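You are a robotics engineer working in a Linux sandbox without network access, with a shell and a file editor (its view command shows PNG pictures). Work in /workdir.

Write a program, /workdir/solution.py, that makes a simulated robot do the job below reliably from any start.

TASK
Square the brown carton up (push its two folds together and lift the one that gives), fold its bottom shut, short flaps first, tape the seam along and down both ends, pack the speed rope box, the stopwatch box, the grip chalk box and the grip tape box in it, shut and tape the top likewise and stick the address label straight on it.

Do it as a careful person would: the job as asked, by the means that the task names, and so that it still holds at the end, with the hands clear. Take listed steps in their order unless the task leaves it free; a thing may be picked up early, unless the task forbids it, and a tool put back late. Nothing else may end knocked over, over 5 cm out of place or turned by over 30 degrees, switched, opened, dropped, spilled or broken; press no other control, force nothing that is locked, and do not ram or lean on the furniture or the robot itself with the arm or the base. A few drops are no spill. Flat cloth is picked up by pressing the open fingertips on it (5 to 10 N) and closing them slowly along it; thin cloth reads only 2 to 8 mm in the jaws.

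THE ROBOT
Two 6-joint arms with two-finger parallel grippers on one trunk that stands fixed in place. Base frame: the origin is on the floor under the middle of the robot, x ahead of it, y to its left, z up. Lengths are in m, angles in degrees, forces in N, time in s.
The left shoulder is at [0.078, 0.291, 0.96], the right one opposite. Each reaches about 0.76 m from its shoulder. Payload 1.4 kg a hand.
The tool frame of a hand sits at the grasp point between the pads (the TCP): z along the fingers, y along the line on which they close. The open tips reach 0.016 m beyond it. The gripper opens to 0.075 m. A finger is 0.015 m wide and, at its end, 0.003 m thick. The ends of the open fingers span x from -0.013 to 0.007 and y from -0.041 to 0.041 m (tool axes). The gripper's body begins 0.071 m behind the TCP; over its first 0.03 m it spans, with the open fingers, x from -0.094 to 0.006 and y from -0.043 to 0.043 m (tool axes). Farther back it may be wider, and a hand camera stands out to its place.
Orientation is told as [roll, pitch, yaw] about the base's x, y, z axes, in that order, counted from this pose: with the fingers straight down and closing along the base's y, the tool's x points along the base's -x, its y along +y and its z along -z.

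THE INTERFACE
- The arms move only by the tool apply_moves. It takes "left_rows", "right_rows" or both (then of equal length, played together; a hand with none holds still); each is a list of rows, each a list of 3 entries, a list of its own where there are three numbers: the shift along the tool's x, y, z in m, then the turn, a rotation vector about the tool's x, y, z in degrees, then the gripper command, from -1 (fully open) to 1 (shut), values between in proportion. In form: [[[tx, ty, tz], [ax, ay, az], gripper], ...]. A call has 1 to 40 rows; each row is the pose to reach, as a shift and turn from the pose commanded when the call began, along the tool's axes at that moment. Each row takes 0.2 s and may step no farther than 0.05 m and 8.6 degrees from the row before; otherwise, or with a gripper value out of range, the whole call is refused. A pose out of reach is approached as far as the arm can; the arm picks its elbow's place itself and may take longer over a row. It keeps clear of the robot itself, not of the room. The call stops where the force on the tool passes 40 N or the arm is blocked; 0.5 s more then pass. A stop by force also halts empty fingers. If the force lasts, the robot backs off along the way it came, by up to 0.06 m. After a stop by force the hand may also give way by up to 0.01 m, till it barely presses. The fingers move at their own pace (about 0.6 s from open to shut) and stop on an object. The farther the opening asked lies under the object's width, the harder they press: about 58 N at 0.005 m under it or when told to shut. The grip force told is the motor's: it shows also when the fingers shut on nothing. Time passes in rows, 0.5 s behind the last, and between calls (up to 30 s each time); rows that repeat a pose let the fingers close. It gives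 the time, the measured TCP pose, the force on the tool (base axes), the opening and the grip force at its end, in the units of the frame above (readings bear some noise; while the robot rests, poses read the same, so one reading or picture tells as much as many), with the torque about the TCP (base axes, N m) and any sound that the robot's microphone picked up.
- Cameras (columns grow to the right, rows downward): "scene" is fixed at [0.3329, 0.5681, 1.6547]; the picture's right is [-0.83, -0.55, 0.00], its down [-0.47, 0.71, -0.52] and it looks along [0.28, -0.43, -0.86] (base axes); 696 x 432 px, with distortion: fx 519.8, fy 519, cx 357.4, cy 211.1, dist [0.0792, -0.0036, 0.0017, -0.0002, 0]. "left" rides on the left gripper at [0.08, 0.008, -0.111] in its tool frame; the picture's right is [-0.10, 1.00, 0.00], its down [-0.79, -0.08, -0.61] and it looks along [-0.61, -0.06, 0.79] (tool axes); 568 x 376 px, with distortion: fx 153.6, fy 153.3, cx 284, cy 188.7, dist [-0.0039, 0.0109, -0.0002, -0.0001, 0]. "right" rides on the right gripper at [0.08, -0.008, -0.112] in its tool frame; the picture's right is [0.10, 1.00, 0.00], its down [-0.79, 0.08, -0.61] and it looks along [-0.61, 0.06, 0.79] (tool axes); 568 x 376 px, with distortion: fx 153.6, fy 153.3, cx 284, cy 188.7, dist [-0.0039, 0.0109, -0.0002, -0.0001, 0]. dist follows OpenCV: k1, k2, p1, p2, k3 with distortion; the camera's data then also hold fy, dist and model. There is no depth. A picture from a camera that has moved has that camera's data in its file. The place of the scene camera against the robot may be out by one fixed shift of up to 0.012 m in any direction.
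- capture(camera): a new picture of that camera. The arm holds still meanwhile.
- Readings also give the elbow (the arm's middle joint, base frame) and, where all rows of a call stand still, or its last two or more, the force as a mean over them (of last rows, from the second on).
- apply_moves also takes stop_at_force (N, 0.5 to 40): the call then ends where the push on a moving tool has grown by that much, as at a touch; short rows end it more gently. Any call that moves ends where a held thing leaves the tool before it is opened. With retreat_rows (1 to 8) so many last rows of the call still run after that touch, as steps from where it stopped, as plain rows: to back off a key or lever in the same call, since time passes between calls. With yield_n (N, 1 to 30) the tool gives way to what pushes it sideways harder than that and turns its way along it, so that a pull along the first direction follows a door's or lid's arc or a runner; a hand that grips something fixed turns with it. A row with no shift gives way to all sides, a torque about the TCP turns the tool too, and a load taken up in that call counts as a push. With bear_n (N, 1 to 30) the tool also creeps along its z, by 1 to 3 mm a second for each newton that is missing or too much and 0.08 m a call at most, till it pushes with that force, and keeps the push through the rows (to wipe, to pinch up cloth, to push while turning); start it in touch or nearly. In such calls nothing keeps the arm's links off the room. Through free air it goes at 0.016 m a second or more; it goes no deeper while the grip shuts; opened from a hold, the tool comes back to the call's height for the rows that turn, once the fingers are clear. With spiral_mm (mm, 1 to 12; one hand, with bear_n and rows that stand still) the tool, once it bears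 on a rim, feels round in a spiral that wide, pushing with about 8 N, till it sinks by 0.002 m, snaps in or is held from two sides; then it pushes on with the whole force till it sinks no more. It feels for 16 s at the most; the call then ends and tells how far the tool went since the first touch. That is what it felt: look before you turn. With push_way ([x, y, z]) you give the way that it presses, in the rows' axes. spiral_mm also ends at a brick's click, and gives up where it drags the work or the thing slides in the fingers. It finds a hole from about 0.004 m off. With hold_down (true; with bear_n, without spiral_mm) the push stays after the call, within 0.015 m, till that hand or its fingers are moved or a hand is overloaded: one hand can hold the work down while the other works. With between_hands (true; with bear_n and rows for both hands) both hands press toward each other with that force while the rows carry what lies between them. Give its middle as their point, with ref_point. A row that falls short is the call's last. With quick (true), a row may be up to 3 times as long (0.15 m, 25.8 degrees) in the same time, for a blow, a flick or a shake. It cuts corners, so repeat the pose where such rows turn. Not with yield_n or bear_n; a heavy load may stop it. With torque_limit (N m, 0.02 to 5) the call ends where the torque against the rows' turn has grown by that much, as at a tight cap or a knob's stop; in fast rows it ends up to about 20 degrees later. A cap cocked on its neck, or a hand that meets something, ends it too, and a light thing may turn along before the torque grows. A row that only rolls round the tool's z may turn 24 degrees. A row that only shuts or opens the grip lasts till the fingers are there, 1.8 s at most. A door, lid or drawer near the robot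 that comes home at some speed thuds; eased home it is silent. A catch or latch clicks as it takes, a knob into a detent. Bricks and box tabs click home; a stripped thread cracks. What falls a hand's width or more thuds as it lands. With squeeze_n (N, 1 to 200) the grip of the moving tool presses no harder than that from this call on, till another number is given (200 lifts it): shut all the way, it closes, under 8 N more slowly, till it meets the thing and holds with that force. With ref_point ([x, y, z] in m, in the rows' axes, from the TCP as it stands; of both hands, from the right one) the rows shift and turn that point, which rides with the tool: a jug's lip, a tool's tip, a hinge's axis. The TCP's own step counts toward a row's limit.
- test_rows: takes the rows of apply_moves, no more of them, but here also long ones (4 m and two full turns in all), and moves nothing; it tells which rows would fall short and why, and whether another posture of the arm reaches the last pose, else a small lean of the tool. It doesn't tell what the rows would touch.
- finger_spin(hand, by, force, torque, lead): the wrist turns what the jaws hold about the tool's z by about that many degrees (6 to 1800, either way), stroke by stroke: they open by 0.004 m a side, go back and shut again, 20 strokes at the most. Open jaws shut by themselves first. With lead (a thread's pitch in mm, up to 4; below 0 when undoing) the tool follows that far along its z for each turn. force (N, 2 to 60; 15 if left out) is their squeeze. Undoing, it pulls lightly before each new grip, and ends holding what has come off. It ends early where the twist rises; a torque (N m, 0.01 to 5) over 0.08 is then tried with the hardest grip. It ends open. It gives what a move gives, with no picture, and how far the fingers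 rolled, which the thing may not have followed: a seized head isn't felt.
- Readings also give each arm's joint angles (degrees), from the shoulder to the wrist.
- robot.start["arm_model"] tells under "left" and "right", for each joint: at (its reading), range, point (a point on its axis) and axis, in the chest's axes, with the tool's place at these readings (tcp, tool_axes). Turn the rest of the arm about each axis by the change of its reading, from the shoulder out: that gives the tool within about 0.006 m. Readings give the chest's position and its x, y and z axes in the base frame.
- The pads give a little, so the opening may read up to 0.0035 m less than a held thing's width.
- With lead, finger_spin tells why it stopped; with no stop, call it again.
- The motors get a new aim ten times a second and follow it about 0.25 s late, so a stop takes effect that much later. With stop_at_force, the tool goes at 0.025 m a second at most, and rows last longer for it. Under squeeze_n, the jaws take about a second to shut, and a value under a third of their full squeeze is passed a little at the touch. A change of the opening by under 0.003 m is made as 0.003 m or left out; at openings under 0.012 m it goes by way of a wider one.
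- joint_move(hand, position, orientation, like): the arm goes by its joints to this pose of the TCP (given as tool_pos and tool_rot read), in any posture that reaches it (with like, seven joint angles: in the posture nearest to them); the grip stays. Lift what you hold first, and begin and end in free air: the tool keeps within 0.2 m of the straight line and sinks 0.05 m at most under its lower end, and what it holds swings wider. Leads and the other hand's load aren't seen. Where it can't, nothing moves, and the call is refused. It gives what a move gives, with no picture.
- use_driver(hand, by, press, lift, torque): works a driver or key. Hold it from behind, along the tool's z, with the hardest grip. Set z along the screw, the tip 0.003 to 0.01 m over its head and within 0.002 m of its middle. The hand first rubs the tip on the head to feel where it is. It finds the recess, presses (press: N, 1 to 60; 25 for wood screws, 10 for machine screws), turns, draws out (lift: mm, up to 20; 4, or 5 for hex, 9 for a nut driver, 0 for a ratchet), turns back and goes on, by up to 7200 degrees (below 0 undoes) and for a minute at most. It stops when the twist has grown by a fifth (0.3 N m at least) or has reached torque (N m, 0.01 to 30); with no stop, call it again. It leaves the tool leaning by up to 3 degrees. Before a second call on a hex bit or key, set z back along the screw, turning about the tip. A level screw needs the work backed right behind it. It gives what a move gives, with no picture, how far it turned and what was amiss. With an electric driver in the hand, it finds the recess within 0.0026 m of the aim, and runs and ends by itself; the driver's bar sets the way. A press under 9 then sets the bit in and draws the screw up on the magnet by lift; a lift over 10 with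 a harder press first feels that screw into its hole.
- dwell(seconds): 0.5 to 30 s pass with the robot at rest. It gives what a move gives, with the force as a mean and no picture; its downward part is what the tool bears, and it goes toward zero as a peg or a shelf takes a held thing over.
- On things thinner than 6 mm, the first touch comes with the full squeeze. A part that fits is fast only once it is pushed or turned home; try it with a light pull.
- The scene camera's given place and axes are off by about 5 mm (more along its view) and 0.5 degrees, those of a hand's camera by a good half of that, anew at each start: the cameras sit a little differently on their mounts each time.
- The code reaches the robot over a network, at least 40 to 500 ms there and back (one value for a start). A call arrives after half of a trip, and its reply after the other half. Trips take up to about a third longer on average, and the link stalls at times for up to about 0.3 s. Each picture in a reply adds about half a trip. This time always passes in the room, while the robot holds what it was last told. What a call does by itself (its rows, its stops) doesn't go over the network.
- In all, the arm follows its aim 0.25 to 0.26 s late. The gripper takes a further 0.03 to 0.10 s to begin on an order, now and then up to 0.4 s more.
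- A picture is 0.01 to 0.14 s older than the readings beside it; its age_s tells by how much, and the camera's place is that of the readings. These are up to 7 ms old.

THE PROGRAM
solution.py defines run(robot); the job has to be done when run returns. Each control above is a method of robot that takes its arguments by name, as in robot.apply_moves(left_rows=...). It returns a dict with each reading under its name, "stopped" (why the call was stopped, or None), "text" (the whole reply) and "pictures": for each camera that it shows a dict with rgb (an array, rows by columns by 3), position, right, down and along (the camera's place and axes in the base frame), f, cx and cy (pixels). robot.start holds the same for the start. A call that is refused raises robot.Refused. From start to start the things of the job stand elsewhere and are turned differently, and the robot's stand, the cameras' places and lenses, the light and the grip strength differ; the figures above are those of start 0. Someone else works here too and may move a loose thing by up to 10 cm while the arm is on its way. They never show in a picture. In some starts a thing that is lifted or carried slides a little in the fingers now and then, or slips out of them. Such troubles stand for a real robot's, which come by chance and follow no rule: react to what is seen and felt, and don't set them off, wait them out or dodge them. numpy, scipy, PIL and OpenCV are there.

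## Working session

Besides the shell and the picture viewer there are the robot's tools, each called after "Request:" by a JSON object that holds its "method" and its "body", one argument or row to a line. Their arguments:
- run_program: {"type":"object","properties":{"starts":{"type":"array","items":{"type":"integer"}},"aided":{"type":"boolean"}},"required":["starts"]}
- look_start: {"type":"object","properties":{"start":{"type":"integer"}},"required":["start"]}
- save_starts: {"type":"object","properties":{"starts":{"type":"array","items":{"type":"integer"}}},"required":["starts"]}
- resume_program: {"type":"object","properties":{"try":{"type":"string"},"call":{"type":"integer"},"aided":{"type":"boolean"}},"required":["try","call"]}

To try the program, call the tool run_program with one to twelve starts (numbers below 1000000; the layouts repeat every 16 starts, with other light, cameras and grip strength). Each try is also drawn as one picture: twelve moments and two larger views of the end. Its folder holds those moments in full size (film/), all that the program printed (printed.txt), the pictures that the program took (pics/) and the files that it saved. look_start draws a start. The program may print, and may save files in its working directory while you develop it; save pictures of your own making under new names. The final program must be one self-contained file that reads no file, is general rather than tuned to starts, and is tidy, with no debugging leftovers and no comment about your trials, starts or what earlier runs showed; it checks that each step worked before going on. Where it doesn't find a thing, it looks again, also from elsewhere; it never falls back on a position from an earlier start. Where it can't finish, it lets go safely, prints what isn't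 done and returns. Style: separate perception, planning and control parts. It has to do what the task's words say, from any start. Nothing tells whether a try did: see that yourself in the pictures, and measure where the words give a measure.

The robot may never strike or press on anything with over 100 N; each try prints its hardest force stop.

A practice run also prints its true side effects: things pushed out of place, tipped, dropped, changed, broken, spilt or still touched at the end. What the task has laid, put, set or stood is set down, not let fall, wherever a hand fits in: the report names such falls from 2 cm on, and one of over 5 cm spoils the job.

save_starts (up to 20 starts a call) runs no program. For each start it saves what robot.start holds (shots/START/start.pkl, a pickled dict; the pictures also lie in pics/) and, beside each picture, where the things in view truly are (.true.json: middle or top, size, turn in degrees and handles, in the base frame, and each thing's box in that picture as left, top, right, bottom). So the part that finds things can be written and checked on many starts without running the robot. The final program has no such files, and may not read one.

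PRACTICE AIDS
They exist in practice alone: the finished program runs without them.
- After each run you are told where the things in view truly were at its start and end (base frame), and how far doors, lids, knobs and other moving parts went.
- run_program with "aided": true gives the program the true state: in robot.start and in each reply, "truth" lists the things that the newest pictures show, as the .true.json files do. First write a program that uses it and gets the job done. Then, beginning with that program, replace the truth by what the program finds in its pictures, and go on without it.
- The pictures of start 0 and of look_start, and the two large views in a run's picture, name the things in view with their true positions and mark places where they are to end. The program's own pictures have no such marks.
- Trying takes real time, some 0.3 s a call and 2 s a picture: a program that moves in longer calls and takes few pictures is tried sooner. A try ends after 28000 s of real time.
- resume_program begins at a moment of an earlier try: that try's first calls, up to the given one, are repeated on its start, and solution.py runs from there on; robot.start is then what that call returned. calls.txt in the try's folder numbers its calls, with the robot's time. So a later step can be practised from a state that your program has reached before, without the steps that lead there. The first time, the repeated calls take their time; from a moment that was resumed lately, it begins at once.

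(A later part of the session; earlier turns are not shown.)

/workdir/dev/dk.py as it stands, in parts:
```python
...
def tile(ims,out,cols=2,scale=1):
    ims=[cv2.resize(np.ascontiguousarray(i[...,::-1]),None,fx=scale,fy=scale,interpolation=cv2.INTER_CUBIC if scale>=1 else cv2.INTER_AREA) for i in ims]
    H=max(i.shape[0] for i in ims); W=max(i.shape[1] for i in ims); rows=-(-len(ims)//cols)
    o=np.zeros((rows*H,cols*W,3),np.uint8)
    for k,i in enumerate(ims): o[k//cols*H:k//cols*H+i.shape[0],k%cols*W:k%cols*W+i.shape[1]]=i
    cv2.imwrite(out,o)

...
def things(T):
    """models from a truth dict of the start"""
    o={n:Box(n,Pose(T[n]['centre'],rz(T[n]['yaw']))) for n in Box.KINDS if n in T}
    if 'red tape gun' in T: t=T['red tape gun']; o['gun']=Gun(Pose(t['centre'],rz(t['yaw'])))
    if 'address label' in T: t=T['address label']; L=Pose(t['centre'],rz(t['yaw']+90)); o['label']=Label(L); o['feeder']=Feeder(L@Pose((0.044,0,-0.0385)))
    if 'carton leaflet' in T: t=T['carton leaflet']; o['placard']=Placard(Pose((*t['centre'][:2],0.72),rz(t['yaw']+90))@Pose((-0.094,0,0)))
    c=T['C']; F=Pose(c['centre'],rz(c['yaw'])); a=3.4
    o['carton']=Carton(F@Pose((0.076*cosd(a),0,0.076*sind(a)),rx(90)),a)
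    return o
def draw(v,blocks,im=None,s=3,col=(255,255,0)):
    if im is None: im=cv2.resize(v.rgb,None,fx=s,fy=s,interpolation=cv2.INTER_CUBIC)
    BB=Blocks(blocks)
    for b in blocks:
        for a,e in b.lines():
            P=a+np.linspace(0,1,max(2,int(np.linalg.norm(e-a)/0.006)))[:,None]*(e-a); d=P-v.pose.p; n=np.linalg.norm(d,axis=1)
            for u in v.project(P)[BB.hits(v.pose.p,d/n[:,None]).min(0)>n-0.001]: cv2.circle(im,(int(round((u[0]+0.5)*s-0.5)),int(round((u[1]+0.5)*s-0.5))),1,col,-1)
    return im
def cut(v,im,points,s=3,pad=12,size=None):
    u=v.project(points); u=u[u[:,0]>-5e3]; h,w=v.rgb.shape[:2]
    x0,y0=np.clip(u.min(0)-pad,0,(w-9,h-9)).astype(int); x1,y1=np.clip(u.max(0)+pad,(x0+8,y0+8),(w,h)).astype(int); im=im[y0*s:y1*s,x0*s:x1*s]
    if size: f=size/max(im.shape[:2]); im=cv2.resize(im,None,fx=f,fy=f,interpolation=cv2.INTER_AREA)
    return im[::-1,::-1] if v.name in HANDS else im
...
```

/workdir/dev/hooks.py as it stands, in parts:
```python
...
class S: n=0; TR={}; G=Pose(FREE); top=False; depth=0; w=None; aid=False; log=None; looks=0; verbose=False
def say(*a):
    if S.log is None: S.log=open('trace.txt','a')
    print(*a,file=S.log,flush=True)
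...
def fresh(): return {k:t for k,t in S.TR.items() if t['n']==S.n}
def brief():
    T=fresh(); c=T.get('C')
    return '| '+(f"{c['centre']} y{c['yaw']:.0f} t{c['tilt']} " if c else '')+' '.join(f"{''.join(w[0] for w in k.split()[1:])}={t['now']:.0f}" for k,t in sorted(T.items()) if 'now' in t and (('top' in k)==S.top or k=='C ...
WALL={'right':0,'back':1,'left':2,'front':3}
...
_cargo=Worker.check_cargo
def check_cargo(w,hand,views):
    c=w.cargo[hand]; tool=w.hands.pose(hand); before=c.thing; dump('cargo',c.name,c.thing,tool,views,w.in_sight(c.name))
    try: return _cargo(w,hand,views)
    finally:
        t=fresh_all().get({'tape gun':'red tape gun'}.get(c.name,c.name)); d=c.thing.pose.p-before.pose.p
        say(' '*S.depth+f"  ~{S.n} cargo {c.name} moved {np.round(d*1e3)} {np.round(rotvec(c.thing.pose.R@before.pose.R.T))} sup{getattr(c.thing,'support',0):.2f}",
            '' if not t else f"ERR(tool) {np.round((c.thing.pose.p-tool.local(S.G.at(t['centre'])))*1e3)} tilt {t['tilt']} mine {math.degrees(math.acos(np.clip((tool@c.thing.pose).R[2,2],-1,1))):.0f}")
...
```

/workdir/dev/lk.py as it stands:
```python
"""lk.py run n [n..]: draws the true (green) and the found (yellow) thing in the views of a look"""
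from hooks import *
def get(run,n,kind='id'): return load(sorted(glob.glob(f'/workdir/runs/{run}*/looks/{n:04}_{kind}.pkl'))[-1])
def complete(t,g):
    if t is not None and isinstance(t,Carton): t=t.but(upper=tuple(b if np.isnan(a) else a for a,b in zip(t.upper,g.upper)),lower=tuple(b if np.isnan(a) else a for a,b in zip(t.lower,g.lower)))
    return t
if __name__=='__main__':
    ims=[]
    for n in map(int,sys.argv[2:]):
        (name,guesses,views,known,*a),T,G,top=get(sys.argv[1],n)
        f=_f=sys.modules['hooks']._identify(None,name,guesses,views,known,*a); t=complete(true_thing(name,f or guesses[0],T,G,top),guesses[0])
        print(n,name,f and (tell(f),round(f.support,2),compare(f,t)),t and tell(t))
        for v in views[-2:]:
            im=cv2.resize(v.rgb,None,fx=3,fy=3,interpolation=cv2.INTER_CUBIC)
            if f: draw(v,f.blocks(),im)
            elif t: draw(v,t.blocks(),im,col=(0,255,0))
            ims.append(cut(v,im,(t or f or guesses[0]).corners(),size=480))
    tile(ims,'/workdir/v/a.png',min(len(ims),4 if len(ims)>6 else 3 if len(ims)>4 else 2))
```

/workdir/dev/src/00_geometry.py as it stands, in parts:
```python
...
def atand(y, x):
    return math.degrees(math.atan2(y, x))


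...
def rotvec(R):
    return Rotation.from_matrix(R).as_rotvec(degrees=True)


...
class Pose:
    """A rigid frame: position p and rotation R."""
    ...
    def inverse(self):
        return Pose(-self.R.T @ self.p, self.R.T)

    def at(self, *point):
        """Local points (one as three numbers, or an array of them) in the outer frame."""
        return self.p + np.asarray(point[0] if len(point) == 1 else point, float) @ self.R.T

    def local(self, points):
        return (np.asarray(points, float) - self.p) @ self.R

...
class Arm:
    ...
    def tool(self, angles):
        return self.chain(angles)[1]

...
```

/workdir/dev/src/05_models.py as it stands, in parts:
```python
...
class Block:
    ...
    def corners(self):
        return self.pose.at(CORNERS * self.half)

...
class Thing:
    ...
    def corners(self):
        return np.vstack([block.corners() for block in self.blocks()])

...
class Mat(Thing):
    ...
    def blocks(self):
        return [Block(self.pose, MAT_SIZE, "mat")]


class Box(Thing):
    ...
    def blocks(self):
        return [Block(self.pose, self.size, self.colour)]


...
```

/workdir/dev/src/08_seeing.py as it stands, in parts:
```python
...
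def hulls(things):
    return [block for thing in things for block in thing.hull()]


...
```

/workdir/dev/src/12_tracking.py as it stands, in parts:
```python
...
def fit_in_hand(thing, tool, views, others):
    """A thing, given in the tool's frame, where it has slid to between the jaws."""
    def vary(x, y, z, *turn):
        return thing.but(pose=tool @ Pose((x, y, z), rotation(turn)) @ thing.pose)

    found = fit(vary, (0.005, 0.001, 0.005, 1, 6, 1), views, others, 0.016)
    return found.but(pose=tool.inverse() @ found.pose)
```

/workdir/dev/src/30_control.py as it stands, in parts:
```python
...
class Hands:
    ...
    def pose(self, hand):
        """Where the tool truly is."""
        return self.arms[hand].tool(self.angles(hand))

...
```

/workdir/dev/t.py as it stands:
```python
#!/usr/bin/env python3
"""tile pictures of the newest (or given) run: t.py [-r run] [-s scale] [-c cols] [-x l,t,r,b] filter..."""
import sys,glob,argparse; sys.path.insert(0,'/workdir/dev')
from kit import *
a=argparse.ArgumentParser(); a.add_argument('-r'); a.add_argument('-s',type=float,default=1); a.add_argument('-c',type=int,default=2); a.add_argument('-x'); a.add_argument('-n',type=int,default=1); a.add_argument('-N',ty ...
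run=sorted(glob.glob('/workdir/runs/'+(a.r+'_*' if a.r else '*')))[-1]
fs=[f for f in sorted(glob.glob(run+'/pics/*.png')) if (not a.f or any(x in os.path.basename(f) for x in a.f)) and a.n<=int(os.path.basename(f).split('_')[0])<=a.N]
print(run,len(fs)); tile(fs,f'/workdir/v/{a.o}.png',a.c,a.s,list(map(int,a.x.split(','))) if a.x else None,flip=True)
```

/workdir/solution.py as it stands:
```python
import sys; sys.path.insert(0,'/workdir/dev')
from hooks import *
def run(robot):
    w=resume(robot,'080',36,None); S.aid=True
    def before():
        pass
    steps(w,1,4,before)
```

```bash
cd /workdir/dev; sed -n '/^def draw/,/^def /p;/^def cut/,/^def /p' dk.py; cat > ih.py <<'EOF'
"""ih.py run n..: in-hand fits"""
from lk import *
ims=[]
for n in map(int,sys.argv[2:]):
    (name,thing,tool,views,known),T,G,top=get(sys.argv[1],n,'cargo')
    f=fit_in_hand(thing,tool,views,hulls(known)); t=T.get({'tape gun':'red tape gun'}.get(name,name))
    print(n,name,f.support,f.doubt,np.round((f.pose.p-thing.pose.p)*1e3),np.round(rotvec(f.pose.R@thing.pose.R.T)),t)
    for v in views:
        im=cv2.resize(v.rgb,None,fx=3,fy=3,interpolation=cv2.INTER_CUBIC)
        draw(v,f.but(pose=tool@f.pose).blocks(),im); ims.append(cut(v,im,f.but(pose=tool@f.pose).corners(),size=560))
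tile(ims,'/workdir/v/a.png',min(len(ims),3))
EOF
export OMP_NUM_THREADS=1 OPENBLAS_NUM_THREADS=1; python ih.py 091 319 322
```

```text
def draw(v,blocks,im=None,s=3,col=(255,255,0)):
    if im is None: im=cv2.resize(v.rgb,None,fx=s,fy=s,interpolation=cv2.INTER_CUBIC)
    BB=Blocks(blocks)
    for b in blocks:
        for a,e in b.lines():
            P=a+np.linspace(0,1,max(2,int(np.linalg.norm(e-a)/0.006)))[:,None]*(e-a); d=P-v.pose.p; n=np.linalg.norm(d,axis=1)
            for u in v.project(P)[BB.hits(v.pose.p,d/n[:,None]).min(0)>n-0.001]: cv2.circle(im,(int(round((u[0]+0.5)*s-0.5)),int(round((u[1]+0.5)*s-0.5))),1,col,-1)
    return im
def cut(v,im,points,s=3,pad=12,size=None):
def cut(v,im,points,s=3,pad=12,size=None):
    u=v.project(points); u=u[u[:,0]>-5e3]; h,w=v.rgb.shape[:2]
    x0,y0=np.clip(u.min(0)-pad,0,(w-9,h-9)).astype(int); x1,y1=np.clip(u.max(0)+pad,(x0+8,y0+8),(w,h)).astype(int); im=im[y0*s:y1*s,x0*s:x1*s]
    if size: f=size/max(im.shape[:2]); im=cv2.resize(im,None,fx=f,fy=f,interpolation=cv2.INTER_AREA)
    return im[::-1,::-1] if v.name in HANDS else im
def plot(sets,xr,yr,size=600,step=0.5):
319 tape gun 0.39457642401788906 [0.    0.001 0.002 0.917 1.184 0.454] [ 0.  1. -3.] [-0.  4.  0.] {'name': 'red tape gun', 'centre': [0.449, -0.418, 0.809], 'size': [0.307, 0.125, 0.058], 'yaw': 58.0, 'tilt': 0, 'foot_top_z': [0.78, 0.838], 'handles': [[0.413, -0.506, 0.809]], 'n': 319}
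322 tape gun 0.3055321086545169 [0.001 0.001 0.002 0.941 1.366 0.438] [ 2. -0.  5.] [ 0. -2.  0.] {'name': 'red tape gun', 'centre': [0.623, -0.156, 1.08], 'size': [0.307, 0.125, 0.058], 'yaw': 8.0, 'tilt': 99, 'foot_top_z': [0.914, 1.245], 'handles': [[0.585, -0.15, 1.167]], 'n': 322}
```

View /workdir/v/a.png

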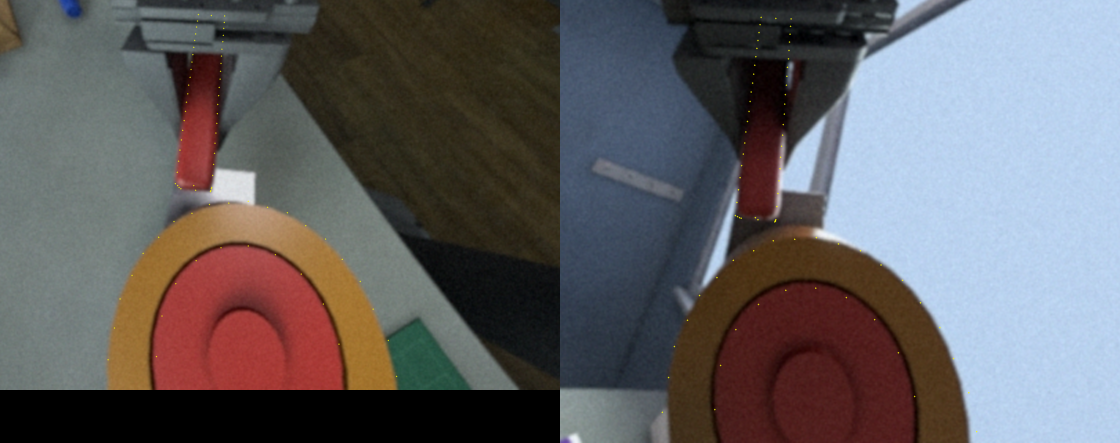

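```bash
cd /workdir/dev; cat > ih2.py <<'EOF'
from lk import *
for n in map(int,sys.argv[2:]):
    (name,thing,tool,views,known),T,G,top=get(sys.argv[1],n,'cargo')
    f=fit_in_hand(thing,tool,views,hulls(known)); t=T['red tape gun']
    for tag,g in (('before',thing),('fit',f),('nominal',thing.but(pose=GUN_TAPING_GRASP.inverse()))):
        P=tool@g.pose
        print(n,tag,'centre',np.round(P.local(G.at(t['centre']))*1e3),'handle',np.round(P.local(G.at(t['handles'][0]))*1e3),'tilt',round(math.degrees(math.acos(P.R[2,2])),1),t['tilt'],'yaw',round(P.yaw,1),t['yaw']+G.yaw)
    print(P.R.round(2),G.p,G.yaw)
EOF
python ih2.py 091 319 322; sed -n '/^class Arm/,/^class Camera/p' src/00_geometry.py | head -60
```

```text
319 before centre [-2. -1.  3.] handle [-96. -16.   2.] tilt 0.5 0 yaw 58.5 58.19912135447534
319 fit centre [-1.  0.  0.] handle [-95. -16.   6.] tilt 3.6 0 yaw 58.0 58.19912135447534
319 nominal centre [-2. -1.  3.] handle [-96. -16.   2.] tilt 0.5 0 yaw 58.5 58.19912135447534
[[ 0.52 -0.85  0.01]
 [ 0.85  0.52  0.  ]
 [-0.01  0.01  1.  ]] [ 0.005 -0.     0.   ] 0.19912135447533696
322 before centre [-6.  2. -6.] handle [-98. -17.   8.] tilt 90.5 99 yaw -28.8 8.199121354475338
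322 fit centre [-9.  1. -2.] handle [-101.  -17.    9.] tilt 92.5 99 yaw -18.3 8.199121354475338
322 nominal centre [-6.  1. -4.] handle [-99. -17.   4.] tilt 94.3 99 yaw -9.9 8.199121354475338
[[ 0.2   0.83 -0.51]
 [-0.04 -0.52 -0.85]
 [-0.98  0.19 -0.08]] [ 0.005 -0.     0.   ] 0.19912135447533696
class Arm:
    """Kinematics of one arm, with its calibration. Joint vectors are in degrees: true angles, or readings of them."""

    LOW = vec(-148, -88, 17, -88, 2, -118)
    HIGH = vec(173, 118, 175, 88, 178, 118)
    UPPER, FORE, WRIST = 0.264, vec(-0.06, 0, 0.245), 0.074
    TOOL = vec(0.044, 0, 0.1663)
    FLEX = vec(0.035, 0.035, 0.04, 0.55, 0.7, 0.5)  # degrees for each N m that the motors do not notice

    def __init__(self, name):
        self.name = name
        self.side = SIDE[name]
        self.base = self.nominal_base = Pose((0.06, -0.3 * self.side, 0.96))
        self.offsets = np.zeros(6)
        self.mount = self.nominal_mount = None

    def chain(self, angles, base=None):
        """Shoulder, elbow and the two wrist points, and the tool's pose."""
        s, base = self.side, base or self.base
        R = base.R @ rz(s * angles[0])
        shoulder = base.p + 0.02 * R[:, 0]
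        R = R @ ry(angles[1])
        elbow = shoulder + self.UPPER * R[:, 2]
        R = R @ ry(angles[2])
        wrist = elbow + R @ self.FORE
        R = R @ ry(angles[3])
        cuff = wrist + self.WRIST * R[:, 2]
        R = R @ rx(s * (angles[4] - 90)) @ rz(s * angles[5])
        return np.array([shoulder, elbow, wrist, cuff]), Pose(cuff + R @ self.TOOL, R)

    def tool(self, angles):
        return self.chain(angles)[1]

    def nominal(self, readings):
        """The pose that the robot tells at these readings."""
        return self.chain(readings, self.nominal_base)[1]

    def solve(self, pose):
        """The angles of the elbow-up posture at this pose, or None if it is too far."""
        s = self.side
        w = self.base.local(pose.p - pose.R @ self.TOOL)
        turn = atand(w[1], w[0])
        M = rz(-turn) @ self.base.R.T @ pose.R
        swing, pitch = atand(-M[1, 2], math.hypot(M[0, 2], M[2, 2])), atand(M[0, 2], M[2, 2])
        N = (ry(pitch) @ rx(swing)).T @ M
        r = math.hypot(w[0], w[1]) - 0.02 - self.WRIST * sind(pitch)
        z = w[2] - self.WRIST * cosd(pitch)
        fore = math.hypot(*self.FORE)
        c = (r * r + z * z - self.UPPER ** 2 - fore ** 2) / (2 * self.UPPER * fore)
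        if abs(c) > 1:
            return None
        bend = math.degrees(math.acos(c))
        lift = atand(r, z) - atand(fore * sind(bend), self.UPPER + fore * cosd(bend))
        elbow = bend - atand(self.FORE[0], self.FORE[2])
        return vec(s * turn, lift, elbow, wrap(pitch - lift - elbow), 90 + s * swing, s * atand(N[1, 0], N[0, 0]))

    def jacobian(self, angles):
        """Motion of the tool (linear, angular) for a radian of each joint."""
        (shoulder, elbow, wrist, cuff), tool = self.chain(angles)
        pitch = self.base.R @ rz(self.side * angles[0])[:, 1]
```

```bash
cd /workdir/dev; cat r.sh; python - <<'EOF'
import re
s=open('hooks.py').read()
s=s.replace("def brief():\n    T=fresh(); c=T.get('C')\n    return '| '+","""def true_gun_in_hand(w):
    t=fresh().get('red tape gun'); c=w and w.cargo.get('right')
    if not t or not c or c.name!='tape gun': return None
    tool=w.hands.pose('right'); P=tool@c.thing.pose; a,b=P.local(S.G.at(t['centre'])),P.local(S.G.at(t['handles'][0])); d=a-b
    return c.thing.but(pose=c.thing.pose@Pose((a[0]+0.002,0,a[2]-0.002),ry(-atand(d[2],d[0]))))
def gun_text():
    g=true_gun_in_hand(S.w)
    if not g: return ''
    d=GUN_TAPING_GRASP@g.pose if abs(g.pose.R[1,1]-GUN_TAPING_GRASP.R[1,1])<1 else GUN_CARRYING_GRASP@g.pose
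    return f" gun{np.round((d.at(GUN_TAPING_GRASP.p)-GUN_TAPING_GRASP.p)*1e3).astype(int)} r{rotvec(d.R)[1]:.0f} t{fresh()['red tape gun']['tilt']} "
def brief():
    T=fresh(); c=T.get('C')
    return '| '+gun_text()+""")
s=s.replace("""    try: return _cargo(w,hand,views)
    finally:""","""    try:
        g=_cargo(w,hand,views); t=S.aid and true_gun_in_hand(w)
        if t: say('      true gun vs fit',np.round(c.thing.pose.local(t.pose.p)*1e3),np.round(rotvec(c.thing.pose.R.T@t.pose.R))); c.thing=t; g=c.grasp
        return g
    finally:""")
open('hooks.py','w').write(s)
EOF
cat m.sh; AID=True ./r.sh 091 309 4 4 take_gun "lambda: (take_gun(w,GUN_TAPING_GRASP), w.hands.shift('right',0.06*Z,rest=2), run_gun_along(w), w.park('left'), put_gun(w,w.cargo['right'].origin), w.sees_tape())"; cat ../solution.py
```

```text
#!/bin/bash
# r.sh run call first_step [last_step] [name] [before-code]
cat > /workdir/solution.py <<F
import sys; sys.path.insert(0,'/workdir/dev')
from hooks import *
def run(robot):
    w=resume(robot,'$1',$2,${5:-None}); S.aid=${AID:-False}
    def before():
        ${6:-pass}
    steps(w,$3,${4:-99},before)
F
#!/bin/bash
# m.sh first last [run]: moves between these calls
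d=$(ls -d /workdir/runs/${3:-}*/ | tail -1)
awk -v a=$1 -v b=$2 '$1>=a && $1<=b' $d/moves.txt | sed -E 's/ [0-9]+s ([a-z_]{1,7})[a-z_]*:/ \1:/; s/\[ +/[/g; s/ +/ /g; s/ w0\.0//g; s/ (bw|rw)=[-0-9]+//g; s/ [a-z]{3}=-?[01]\b//g; s/lag//g; s/, /,/g; s/([^0-9])0\.([0-9]{1,3})/\1.\2/g' | cut -c1-170
import sys; sys.path.insert(0,'/workdir/dev')
from hooks import *
def run(robot):
    w=resume(robot,'091',309,take_gun); S.aid=True
    def before():
        lambda: (take_gun(w,GUN_TAPING_GRASP), w.hands.shift('right',0.06*Z,rest=2), run_gun_along(w), w.park('left'), put_gun(w,w.cargo['right'].origin), w.sees_tape())
    steps(w,4,4,before)
```

```bash
cd /workdir/dev; AID=True ./r.sh 091 309 4 4 "'take_gun'" "take_gun(w,GUN_TAPING_GRASP); w.hands.shift('right',0.06*Z,rest=2); run_gun_along(w); w.park('left'); put_gun(w,w.cargo['right'].origin); w.sees_tape()"
```

```text
(no output)
```

Request:
{"method": "resume_program", "body": {
  "try": "091_start3",
  "call": 309,
  "aided": true
}}

```text
start 3: the program ran to its end; ended at 836 s after 35 calls; force stops 1, the hardest at 40 N; side effects: none; picture: runs/092_start3/film.png
truly, at the start (base frame, m): brown carton middle [0.482, -0.024, 0.724], turned -102.0 degrees; speed rope box middle [0.516, 0.324, 0.738], turned 65.0 degrees; brown carton inside top [0.441, -0.016, 0.8], turned -102.0 degrees; stopwatch box middle [0.387, 0.178, 0.735], turned 100.0 degrees; grip chalk box middle [0.701, -0.032, 0.738], turned -16.0 degrees; grip tape box middle [0.638, 0.22, 0.737], turned 117.0 degrees; address label middle [0.746, -0.263, 0.795], turned -77.0 degrees; brown carton back bottom flap middle [0.367, -0.153, 0.733], turned to 0.0 degrees (shut 90.0, open 0.0); brown carton left bottom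 flap middle [0.406, 0.017, 0.73], turned to 0.0 degrees (shut 90.0, open 0.0); brown carton back wall middle [0.451, -0.171, 0.733], turned to 178.0 degrees (shut 90.0, open 0.0); brown carton front bottom flap middle [0.397, -0.007, 0.724], turned to 0.0 degrees (shut 90.0, open 0.0); brown carton left wall middle [0.487, 0.0, 0.73], turned to 2.0 degrees (shut 90.0, open 0.0); brown carton back top flap middle [0.536, -0.189, 0.733], turned to 0.0 degrees (shut 90.0, open 0.0); brown carton left top flap middle [0.568, -0.016, 0.73], turned to 0.0 degrees (shut 90.0, open 0.0); brown carton front top flap middle [0.567, -0.042, 0.724], turned to 0.0 degrees (shut 90.0, open 0.0); red tape gun middle [0.51, -0.42, 0.749], turned 1.0 degrees
truly, at the end (base frame, m): brown carton middle [0.434, -0.14, 0.846], turned -32.0 degrees; speed rope box middle [0.516, 0.324, 0.738], turned 65.0 degrees; brown carton inside top [0.475, -0.075, 0.888], turned -32.0 degrees; stopwatch box middle [0.387, 0.178, 0.735], turned 100.0 degrees; grip chalk box middle [0.701, -0.032, 0.738], turned -16.0 degrees; grip tape box middle [0.638, 0.22, 0.737], turned 117.0 degrees; address label middle [0.746, -0.263, 0.795], turned -77.0 degrees; brown carton left bottom flap middle [0.421, -0.041, 0.89], turned to 90.0 degrees (shut 90.0, open 0.0); brown carton back bottom flap middle [0.496, -0.043, 0.894], turned to 90.3 degrees (shut 90.0, open 0.0); brown carton front bottom flap middle [0.455, -0.108, 0.894], turned to 90.3 degrees (shut 90.0, open 0.0); brown carton left wall middle [0.389, -0.021, 0.846], turned to 89.6 degrees (shut 90.0, open 0.0); brown carton back wall middle [0.517, -0.01, 0.846], turned to 90.4 degrees (shut 90.0, open 0.0); brown carton right bottom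 flap middle [0.529, -0.109, 0.89], turned to 90.0 degrees (shut 90.0, open 0.0); brown carton left top flap middle [0.389, -0.021, 0.764], turned to 0.0 degrees (shut 90.0, open 0.0); brown carton back top flap middle [0.516, -0.011, 0.76], turned to 0.6 degrees (shut 90.0, open 0.0); brown carton front top flap middle [0.435, -0.139, 0.76], turned to 1.5 degrees (shut 90.0, open 0.0)
truly, parts that move: brown carton back bottom flap turns from 90 (shut) to 0 (open) degrees: 0 at the start, -14.9 to 90.3 on the way, 90.3 at the end; brown carton left bottom flap turns from 90 (shut) to 0 (open) degrees: 0 at the start, 0 to 130.2 on the way, 90 at the end; brown carton back wall turns from 90 (shut) to 0 (open) degrees: 178 at the start, 45 to 178 on the way, 90.4 at the end; brown carton front bottom flap turns from 90 (shut) to 0 (open) degrees: 0 at the start, -9.3 to 90.3 on the way, 90.3 at the end; brown carton left wall turns from 90 (shut) to 0 (open) degrees: 2 at the start, 2 to 135 on the way, 89.6 at the end; brown carton back top flap turns from 90 (shut) to 0 (open) degrees: 0 at the start, -5.6 to 1.5 on the way, 0.6 at the end; brown carton left top flap turns from 90 (shut) to 0 (open) degrees: 0 at the start, 0 to 0 on the way, 0 at the end; brown carton front top flap turns from 90 (shut) to 0 (open) degrees: 0 at the start, -4.2 to 2.8 on the way, 1.5 at the end
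DONE
```

```bash
cd /workdir; cat runs/092*/trace.txt | cut -c1-170; dev/m.sh 316 340 092 | cut -c1-125; python dev/t.py -r 092 -n 1 -c 3 -s 0.8
```

```text
309 715s take_gun
   ~311 tape gun 1v (0.469,-0.419,0.749) y58 sup0.58 ERR 0,-2,0 y-0.5 t0 0.2s 
315 732s run_gun_along
      true gun vs fit [ 1. -0. -1.] [-0.  3. -0.]
   ~316 cargo tape gun moved [ 2.  1. -0.] [-0.  0.  0.] sup0.38 ERR(tool) [1. 1. 2.] tilt 0 mine 0
      true gun vs fit [-5. -0. -3.] [-0.  4. -0.]
   ~319 cargo tape gun moved [-5.  0. -0.] [-0. -1.  0.] sup0.32 ERR(tool) [1. 1. 2.] tilt 91 mine 91
   !! 321 apply_moves None ['heard: rip']
   !! 322 apply_moves None ['heard: rip']
   !! 323 apply_moves None ['heard: rip, rip, rip']
   !! 325 apply_moves None ['heard: rip']
   !! 326 apply_moves None ['heard: rip, rip, rip']
   !! 327 apply_moves None ['heard: rip']
   !! 328 apply_moves None ['heard: rip']
   !! 330 apply_moves None ['heard: snap']
333 805s put_gun (0.469,-0.417,0.749) y58
   ~340 tape gun 1v (0.472,-0.412,0.749) y58 sup0.46 ERR 1,1,0 y-0.6 t0 0.2s 
  ~344 carton 2v (0.480,-0.074,0.846) y-31 zz1.0 sh89 up[90 93 90 74] sup0.37 ERR -1,-0,0 y0.9 t0 sh-0 up[0 3 0 -16] 0.4s 
344 end
317 run_gun:432 r [31 117 13] F[-4 -2 5] w21.9 | gun[0 0 1] r1 t80 [.434,-.141,.846] y-32 t90 bbf=90 fbf=90 lbf=90 lw=90
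318 run_gun:432 r [-3 -4 -1] F[-2 -2 0] w21.9 | gun[-4 0 0] r0 t91 [.434,-.141,.846] y-32 t90 bbf=90 fbf=90 lbf=90 lw=90
320 play:430 l [12 -2 2] F[2 -1 -18] w48.6 r [-4 0 -2] F[0 0 -1] w21.9 | gun[-4 0 -2] r1 t91 [.434,-.141,.846] y-32 t90 bbf=9
321 play:430 l [10 -2 1] F[4 -2 -18] w48.6 r [1 -2 -5] F[-10 1 -3] w21.9 | gun[0 0 0] r0 t91 [.434,-.141,.846] y-32 t90 bbf=9
322 play:430 l [12 -2 1] F[3 -1 -19] w48.6 r [-5 -1 -7] F[-1 0 -1] w21.9 | gun[-2 0 -1] r0 t92 [.434,-.14,.846] y-32 t90 bbf=
323 play:430 l [10 -2 1] F[3 -1 -18] w48.6 r [0 -2 -1] F[-2 0 -5] w21.9 | gun[-1 0 0] r1 t91 [.434,-.14,.846] y-32 t90 bbf=90
324 run_gun:437 l [1 0 4] F[0 1 1] | gun[0 0 0] r0 t91 [.434,-.14,.846] y-32 t90 bbf=90 fbf=90 lbf=90 lw=90
325 run_gun:439 l [3 0 0] F[1 0 -12] | gun[-1 0 0] r1 t91 [.434,-.14,.846] y-32 t90 bbf=90 fbf=90 lbf=90 lw=90
326 play:430 l [2 0 0] F[0 0 -12] r [0 -2 -5] F[0 0 -1] w21.9 | gun[-1 0 -1] r0 t92 [.434,-.14,.846] y-32 t90 bbf=90 fbf=90 l
327 play:430 l [3 0 -1] F[-1 1 -12] r [1 -1 -4] F[5 -1 0] w21.9 | gun[-3 0 0] r0 t91 [.434,-.14,.846] y-32 t90 bbf=90 fbf=90 
328 play:430 l [3 1 -1] F[-1 1 -12] r [0 -2 -8] F[4 -2 -1] w21.9 | gun[-2 0 0] r-0 t92 [.434,-.14,.846] y-32 t90 bbf=90 fbf=9
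329 play:430 l [3 1 -1] F[-1 1 -13] r [0 1 1] F[3 -2 1] w21.9 | gun[-3 0 -1] r1 t91 [.434,-.14,.846] y-32 t90 bbf=90 fbf=90 l
330 play:430 l [3 1 -1] F[-1 1 -13] r [1 1 -2] F[6 0 0] w21.9 | gun[-4 0 -1] r1 t91 [.434,-.14,.846] y-32 t90 bbf=90 fbf=90 l
331 play:430 l [3 0 -1] F[0 0 -13] r [2 2 3] F[1 1 0] w21.9 | gun[-3 0 -1] r1 t90 [.434,-.14,.846] y-32 t90 bbf=90 fbf=90 lbf
332 run_gun:442 l [2 -1 1] F[0 0 -1] | gun[-3 0 -1] r1 t90 [.434,-.14,.846] y-32 t90 bbf=90 fbf=90 lbf=90 lw=90
333 805s ? l [2 -1 -1] F[0 0 0] | gun[-4 0 -1] r1 t90 [.434,-.14,.846] y-32 t90 bbf=90 fbf=90 lbf=90 lw=90
334 put_gun:384 r [2 2 5] F[1 1 0] w21.9 | gun[-4 0 -1] r1 t90 [.434,-.14,.846] y-32 t90 bbf=90 fbf=90 lbf=90 lw=90
335 put_gun:384 r [2 2 3] F[1 1 -1] w21.9 | gun[5 0 1] r-0 t1 [.434,-.14,.846] y-32 t90 fbf=90
336 put_gun:384 r [2 2 3] F[1 1 -1] w21.9 | gun[5 0 0] r-1 t1 [.434,-.14,.846] y-32 t90 fbf=90
337 put_gun:384 r [0 3 -1] F[1 1 -2] w21.9 | gun[5 0 1] r-0 t1 [.434,-.14,.846] y-32 t90 fbf=90
338 put_gun:384 r [1 1 1] F[0 1 -2] w59.7 | [.434,-.14,.846] y-32 t90 fbf=90
339 put_gun:384 r [2 -1 2] F[0 0 -1] w59.7 | [.434,-.14,.846] y-32 t90 fbf=90
/workdir/runs/092_start3 7
```

View /workdir/v/a.png

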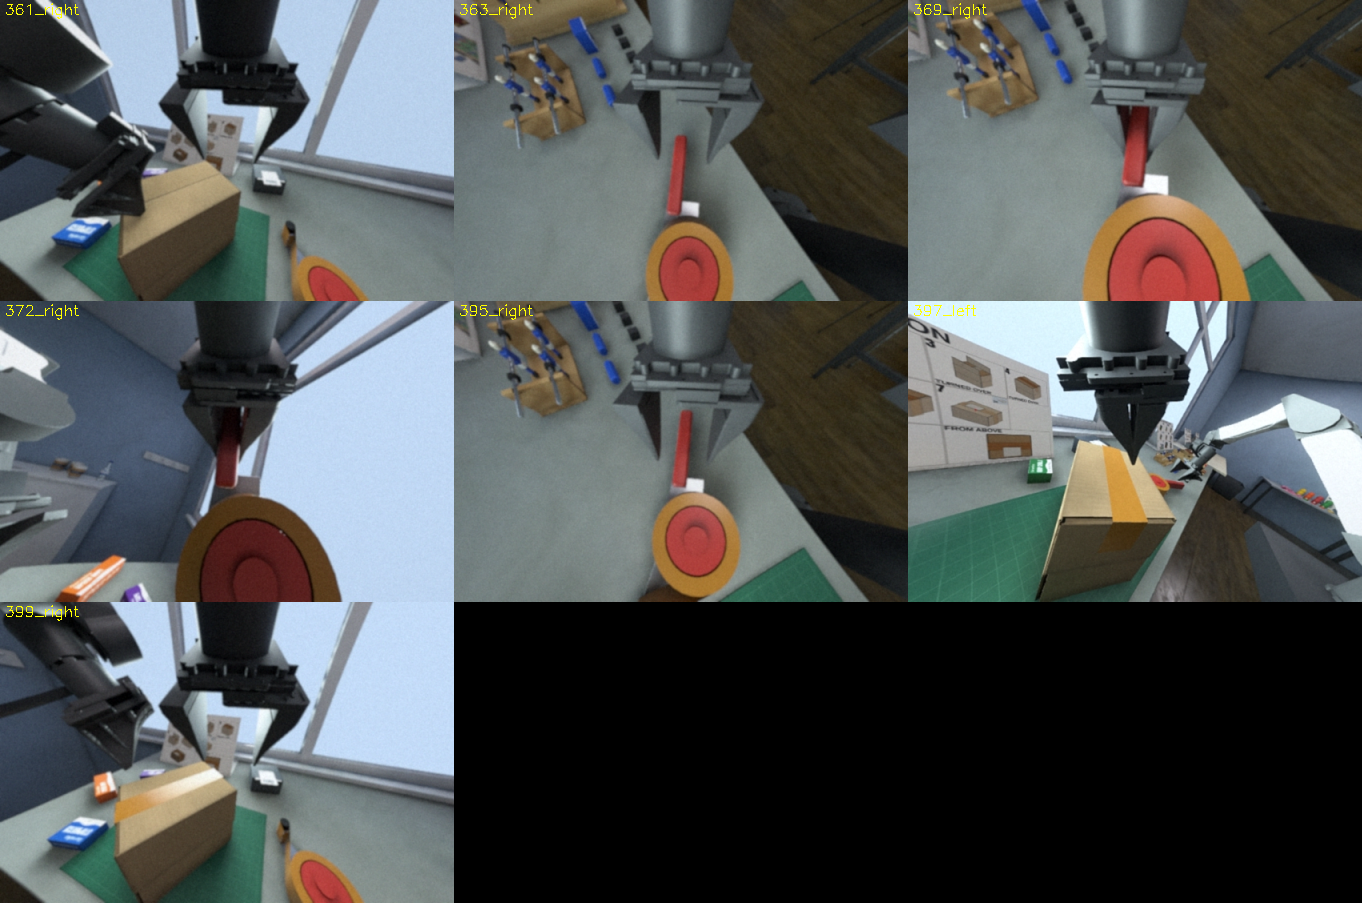

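```bash
cd /workdir
dev/m.sh 143 171 091 | sed -E 's/\| \[[^]]*\] y-[0-9]+ t90//' | cut -c1-110; dev/m.sh 198 238 091 | grep swing | sed -E 's/\| \[[^]]*\] y-[0-9]+ t90//; s/swing:243//' | cut -c1-110
```

```text
143 crease_:263 l [0 0 3] F[0 0 1]  lw=77
144 crease_:264 l [1 0 3] F[0 0 1]  lw=77
145 crease_:264 l [2 0 2] F[0 0 0]  lw=77
146 crease_:264 l [1 1 0] F[0 0 0]  lw=77
147 swing:243 l [-7 -4 2] F[-1 -3 -1] r [0 -4 -4] F[1 3 -5] w3.0  lbf=12 lw=77
148 swing:243 l [-11 -8 1] F[-1 -4 -2] r [0 -3 -3] F[1 3 -5] w3.0  fbf=-2 lbf=19 lw=77
149 swing:243 l [-10 -6 4] F[-1 -4 -2] r [1 -4 -3] F[1 4 -5] w3.0  fbf=-5 lbf=30 lw=77
150 swing:243 l [-17 -8 -3] F[-2 -5 -4] r [1 -4 -3] F[1 4 -5] w3.0  fbf=-7 lbf=37 lw=77
151 swing:243 l [-21 -8 -4] F[-2 -5 -5] r [1 -4 -4] F[1 4 -5] w3.0  fbf=-8 lbf=40 lw=77
152 swing:243 l [-25 -8 -7] F[-3 -5 -6] r [1 -4 -3] F[1 4 -5] w3.0  fbf=-9 lbf=44 lw=78
153 swing:243 l [-28 -5 -5] F[-4 -4 -6] r [1 -4 -3] F[1 5 -5] w3.0  fbf=-9 lbf=50 lw=80
154 swing:243 l [-33 -5 -10] F[-4 -4 -8] r [1 -3 -3] F[1 4 -5] w3.0  fbf=-9 lbf=52 lw=80
155 swing:243 l [-33 -3 -8] F[-4 -3 -8] r [4 -3 -3] F[1 4 -5] w3.0  fbf=-8 lbf=57 lw=82
156 swing:243 l [-37 -4 -12] F[-4 -2 -8] r [5 -3 -3] F[1 3 -5] w3.0  fbf=-8 lbf=57 lw=82
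157 swing:243 l [-38 -4 -13] F[-4 -3 -8] r [5 -3 -3] F[1 3 -5] w3.0  fbf=-8 lbf=58 lw=82
158 swing:243 l [-39 -4 -13] F[-4 -2 -8] r [5 -3 -3] F[1 3 -5] w3.0  fbf=-8 lbf=58 lw=82
159 swing:243 l [-39 -4 -13] F[-4 -2 -8] r [5 -3 -3] F[1 3 -5] w3.0  fbf=-8 lbf=58 lw=82
160 swing:243 l [-38 -4 -12] F[-4 -2 -8] r [5 -3 -3] F[1 3 -5] w3.0  fbf=-8 lbf=58 lw=82
161 swing:243 l [-39 -4 -13] F[-4 -2 -8] r [5 -3 -3] F[1 3 -5] w3.0  fbf=-8 lbf=58 lw=82
162 swing:243 l [-39 -4 -13] F[-4 -2 -8] r [5 -3 -3] F[2 3 -5] w3.0  fbf=-8 lbf=59 lw=82
163 swing:243 l [-38 -4 -13] F[-4 -2 -8] r [5 -3 -3] F[2 3 -5] w3.0  fbf=-8 lbf=59 lw=83
164 swing:243 l [-38 -4 -13] F[-4 -2 -8] r [5 -3 -3] F[2 3 -5] w3.0  fbf=-8 lbf=59 lw=83
165 swing:243 l [-38 -4 -13] F[-4 -2 -8] r [6 -3 -3] F[2 3 -5] w3.0  fbf=-8 lbf=59 lw=83
166 swing:243 l [-38 -4 -13] F[-4 -2 -8] r [6 -3 -3] F[2 3 -5] w3.0  fbf=-8 lbf=59 lw=83
167 swing:243 l [-38 -4 -13] F[-4 -2 -8] r [6 -3 -3] F[2 3 -5] w3.0  fbf=-8 lbf=60 lw=83
168 swing:243 l [-38 -4 -12] F[-4 -2 -8] r [6 -3 -3] F[2 3 -5] w3.0  fbf=-8 lbf=60 lw=83
169 crease_:266 l [-22 -5 -12] F[-2 -2 -1] r [5 0 -2] F[2 2 -6] w3.0  bbf=-2 fbf=-6 lbf=58 lw=84
170 crease_:267 l [2 -1 4] F[0 0 1]  fbf=-2 lbf=34 lw=84
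171 look_at:231 l [-1 1 -2] F[0 0 0]  fbf=-2 lbf=34 lw=84
202  l [-2 0 6] F[-1 -1 -1] r [0 -1 -2] F[0 1 -2] w3.0  lbf=62 lw=87
203  l [-16 -3 -5] F[-2 -2 -4] r [-1 1 -1] F[0 1 -3] w3.0  lbf=69 lw=87
204  l [-22 -4 -12] F[-2 -2 -5] r [-1 2 -1] F[0 1 -3] w3.0  lbf=69 lw=87
205  l [-21 -3 -9] F[-2 -1 -6] r [1 1 -1] F[0 1 -3] w3.0  fbf=-2 lbf=72 lw=87
206  l [-23 -2 -7] F[-3 0 -6] r [1 2 -1] F[0 1 -3] w3.0  fbf=-2 lbf=79 lw=87
207  l [5 -8 19] F[-1 2 -1] r [1 2 -1] F[0 0 -3] w3.0  lbf=119 lw=87
208  l [2 -1 2] F[0 3 -3] r [1 2 -1] F[0 -2 -3] w3.0  lbf=130 lw=87
226  l [2 3 2] F[0 -1 -1] w3.0 r [4 -3 -1] F[1 2 -2]  lbf=72 lw=87 rbf=16
227  l [1 2 2] F[0 -1 -1] w3.0 r [4 3 2] F[1 3 -2]  lbf=72 lw=87 rbf=29
228  l [0 1 3] F[0 -1 -1] w3.0 r [12 0 1] F[2 2 -2]  lbf=72 lw=87 rbf=43
229  l [-2 0 2] F[0 -1 -2] w3.0 r [18 -2 1] F[2 1 -2]  lbf=72 lw=87 rbf=59
230  l [-3 0 3] F[-1 0 -1] w3.0 r [19 -2 2] F[3 0 -3]  bbf=-2 lbf=72 lw=87 rbf=74
231  l [-9 -2 3] F[-1 0 -1] w3.0 r [21 -5 -6] F[3 0 -4]  bbf=-4 fbf=-2 lbf=72 lw=87 rbf=81
232  l [-9 -2 3] F[-1 0 -2] w3.0 r [9 -2 2] F[1 -1 -2]  bbf=-4 fbf=-2 lbf=72 lw=88 rbf=99
233  l [-9 -2 3] F[-1 0 -2] w3.0 r [5 -3 0] F[1 -1 -3]  bbf=-4 fbf=-2 lbf=72 lw=88 rbf=112
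234  l [-10 -2 3] F[-1 1 -2] w3.0 r [4 -2 0] F[1 -2 -2]  bbf=-4 fbf=-2 lbf=72 lw=87 rbf=124
235  l [-9 -2 3] F[-1 2 -2] w3.0 r [-2 -3 -2] F[0 -3 -2]  bbf=-4 fbf=-2 lbf=72 lw=87 rbf=133
```

```bash
cd /workdir; dev/m.sh 96 126 091 | grep -E "lead_fo|overben|take_by:131" | sed -E 's/\| \[[^]]*\] y-[0-9]+//' | cut -c1-100; cat dev/ed.py
```

```text
98 take_by:131 r [-2 2 3] F[0 0 0] w8.1  t0 lw=2
99 lead_fo:137 l [3 3 -1] F[0 -1 -7] r [-1 2 3] F[0 2 -4] w7.8  t0 lw=2
100 lead_fo:137 l [4 3 0] F[-1 -6 -7] r [1 -3 4] F[2 7 -2] w7.5  t0 lw=2
101 lead_fo:137 l [4 3 0] F[-1 -6 -7] r [-1 -1 3] F[2 8 1] w7.5  t4 lw=2
102 lead_fo:137 l [4 3 -1] F[-2 -11 -7] r [0 -2 2] F[3 13 0] w6.9  t0 lw=11
103 lead_fo:137 l [3 1 0] F[-1 -6 -8] r [0 -3 2] F[1 5 0] w7.8  t0 lw=38
104 lead_fo:137 l [3 1 0] F[0 -3 -8] r [-1 -5 0] F[0 1 0] w8.1  t1 lw=80
120 take_by:131 r [1 1 2] F[0 0 0] w30.0  t0 lw=27
121 lead_fo:137 l [4 -1 0] F[0 -3 -9] r [3 -5 2] F[0 2 0] w30.6  t0 lw=61
122 lead_fo:137 l [4 -2 0] F[0 -3 -9] r [3 -6 3] F[0 1 -1] w30.3  t1 lw=96
123 overben:178 r [3 -2 2] F[1 1 -5] w30.6  t1 lw=100
124 overben:179 l [2 0 4] F[0 0 1]  t0 lw=99
125 overben:180 r [7 -1 3] F[1 1 -6] w30.0  t0 lw=135
"""helpers for editing the sources"""
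import re
def sub(f,old,new,n=1):
    p=[x for x in __import__('glob').glob('/workdir/dev/src/*.py') if f in x][0]; s=open(p).read()
    assert s.count(old)>=1 and (n!=1 or s.count(old)==1),(f,old,s.count(old)); open(p,'w').write(s.replace(old,new))
def put(f,head,new):
    """replaces the def/class that begins with head"""
    p=[x for x in __import__('glob').glob('/workdir/dev/src/*.py') if f in x][0]; s=open(p).read()
    ms=list(re.finditer(r'^( *)'+re.escape(head),s,re.M)); assert len(ms)==1,(head,len(ms)); m=ms[0]; ind=len(m.group(1))
    e=re.compile(r'\n+ {0,%d}[^ \n]'%ind).search(s,m.end()); end=e.start() if e else len(s.rstrip('\n'))
    start=m.start()
    if not new.strip(): start=len(s[:start].rstrip('\n'))
    open(p,'w').write(s[:start]+new.strip('\n')+s[end:])
```

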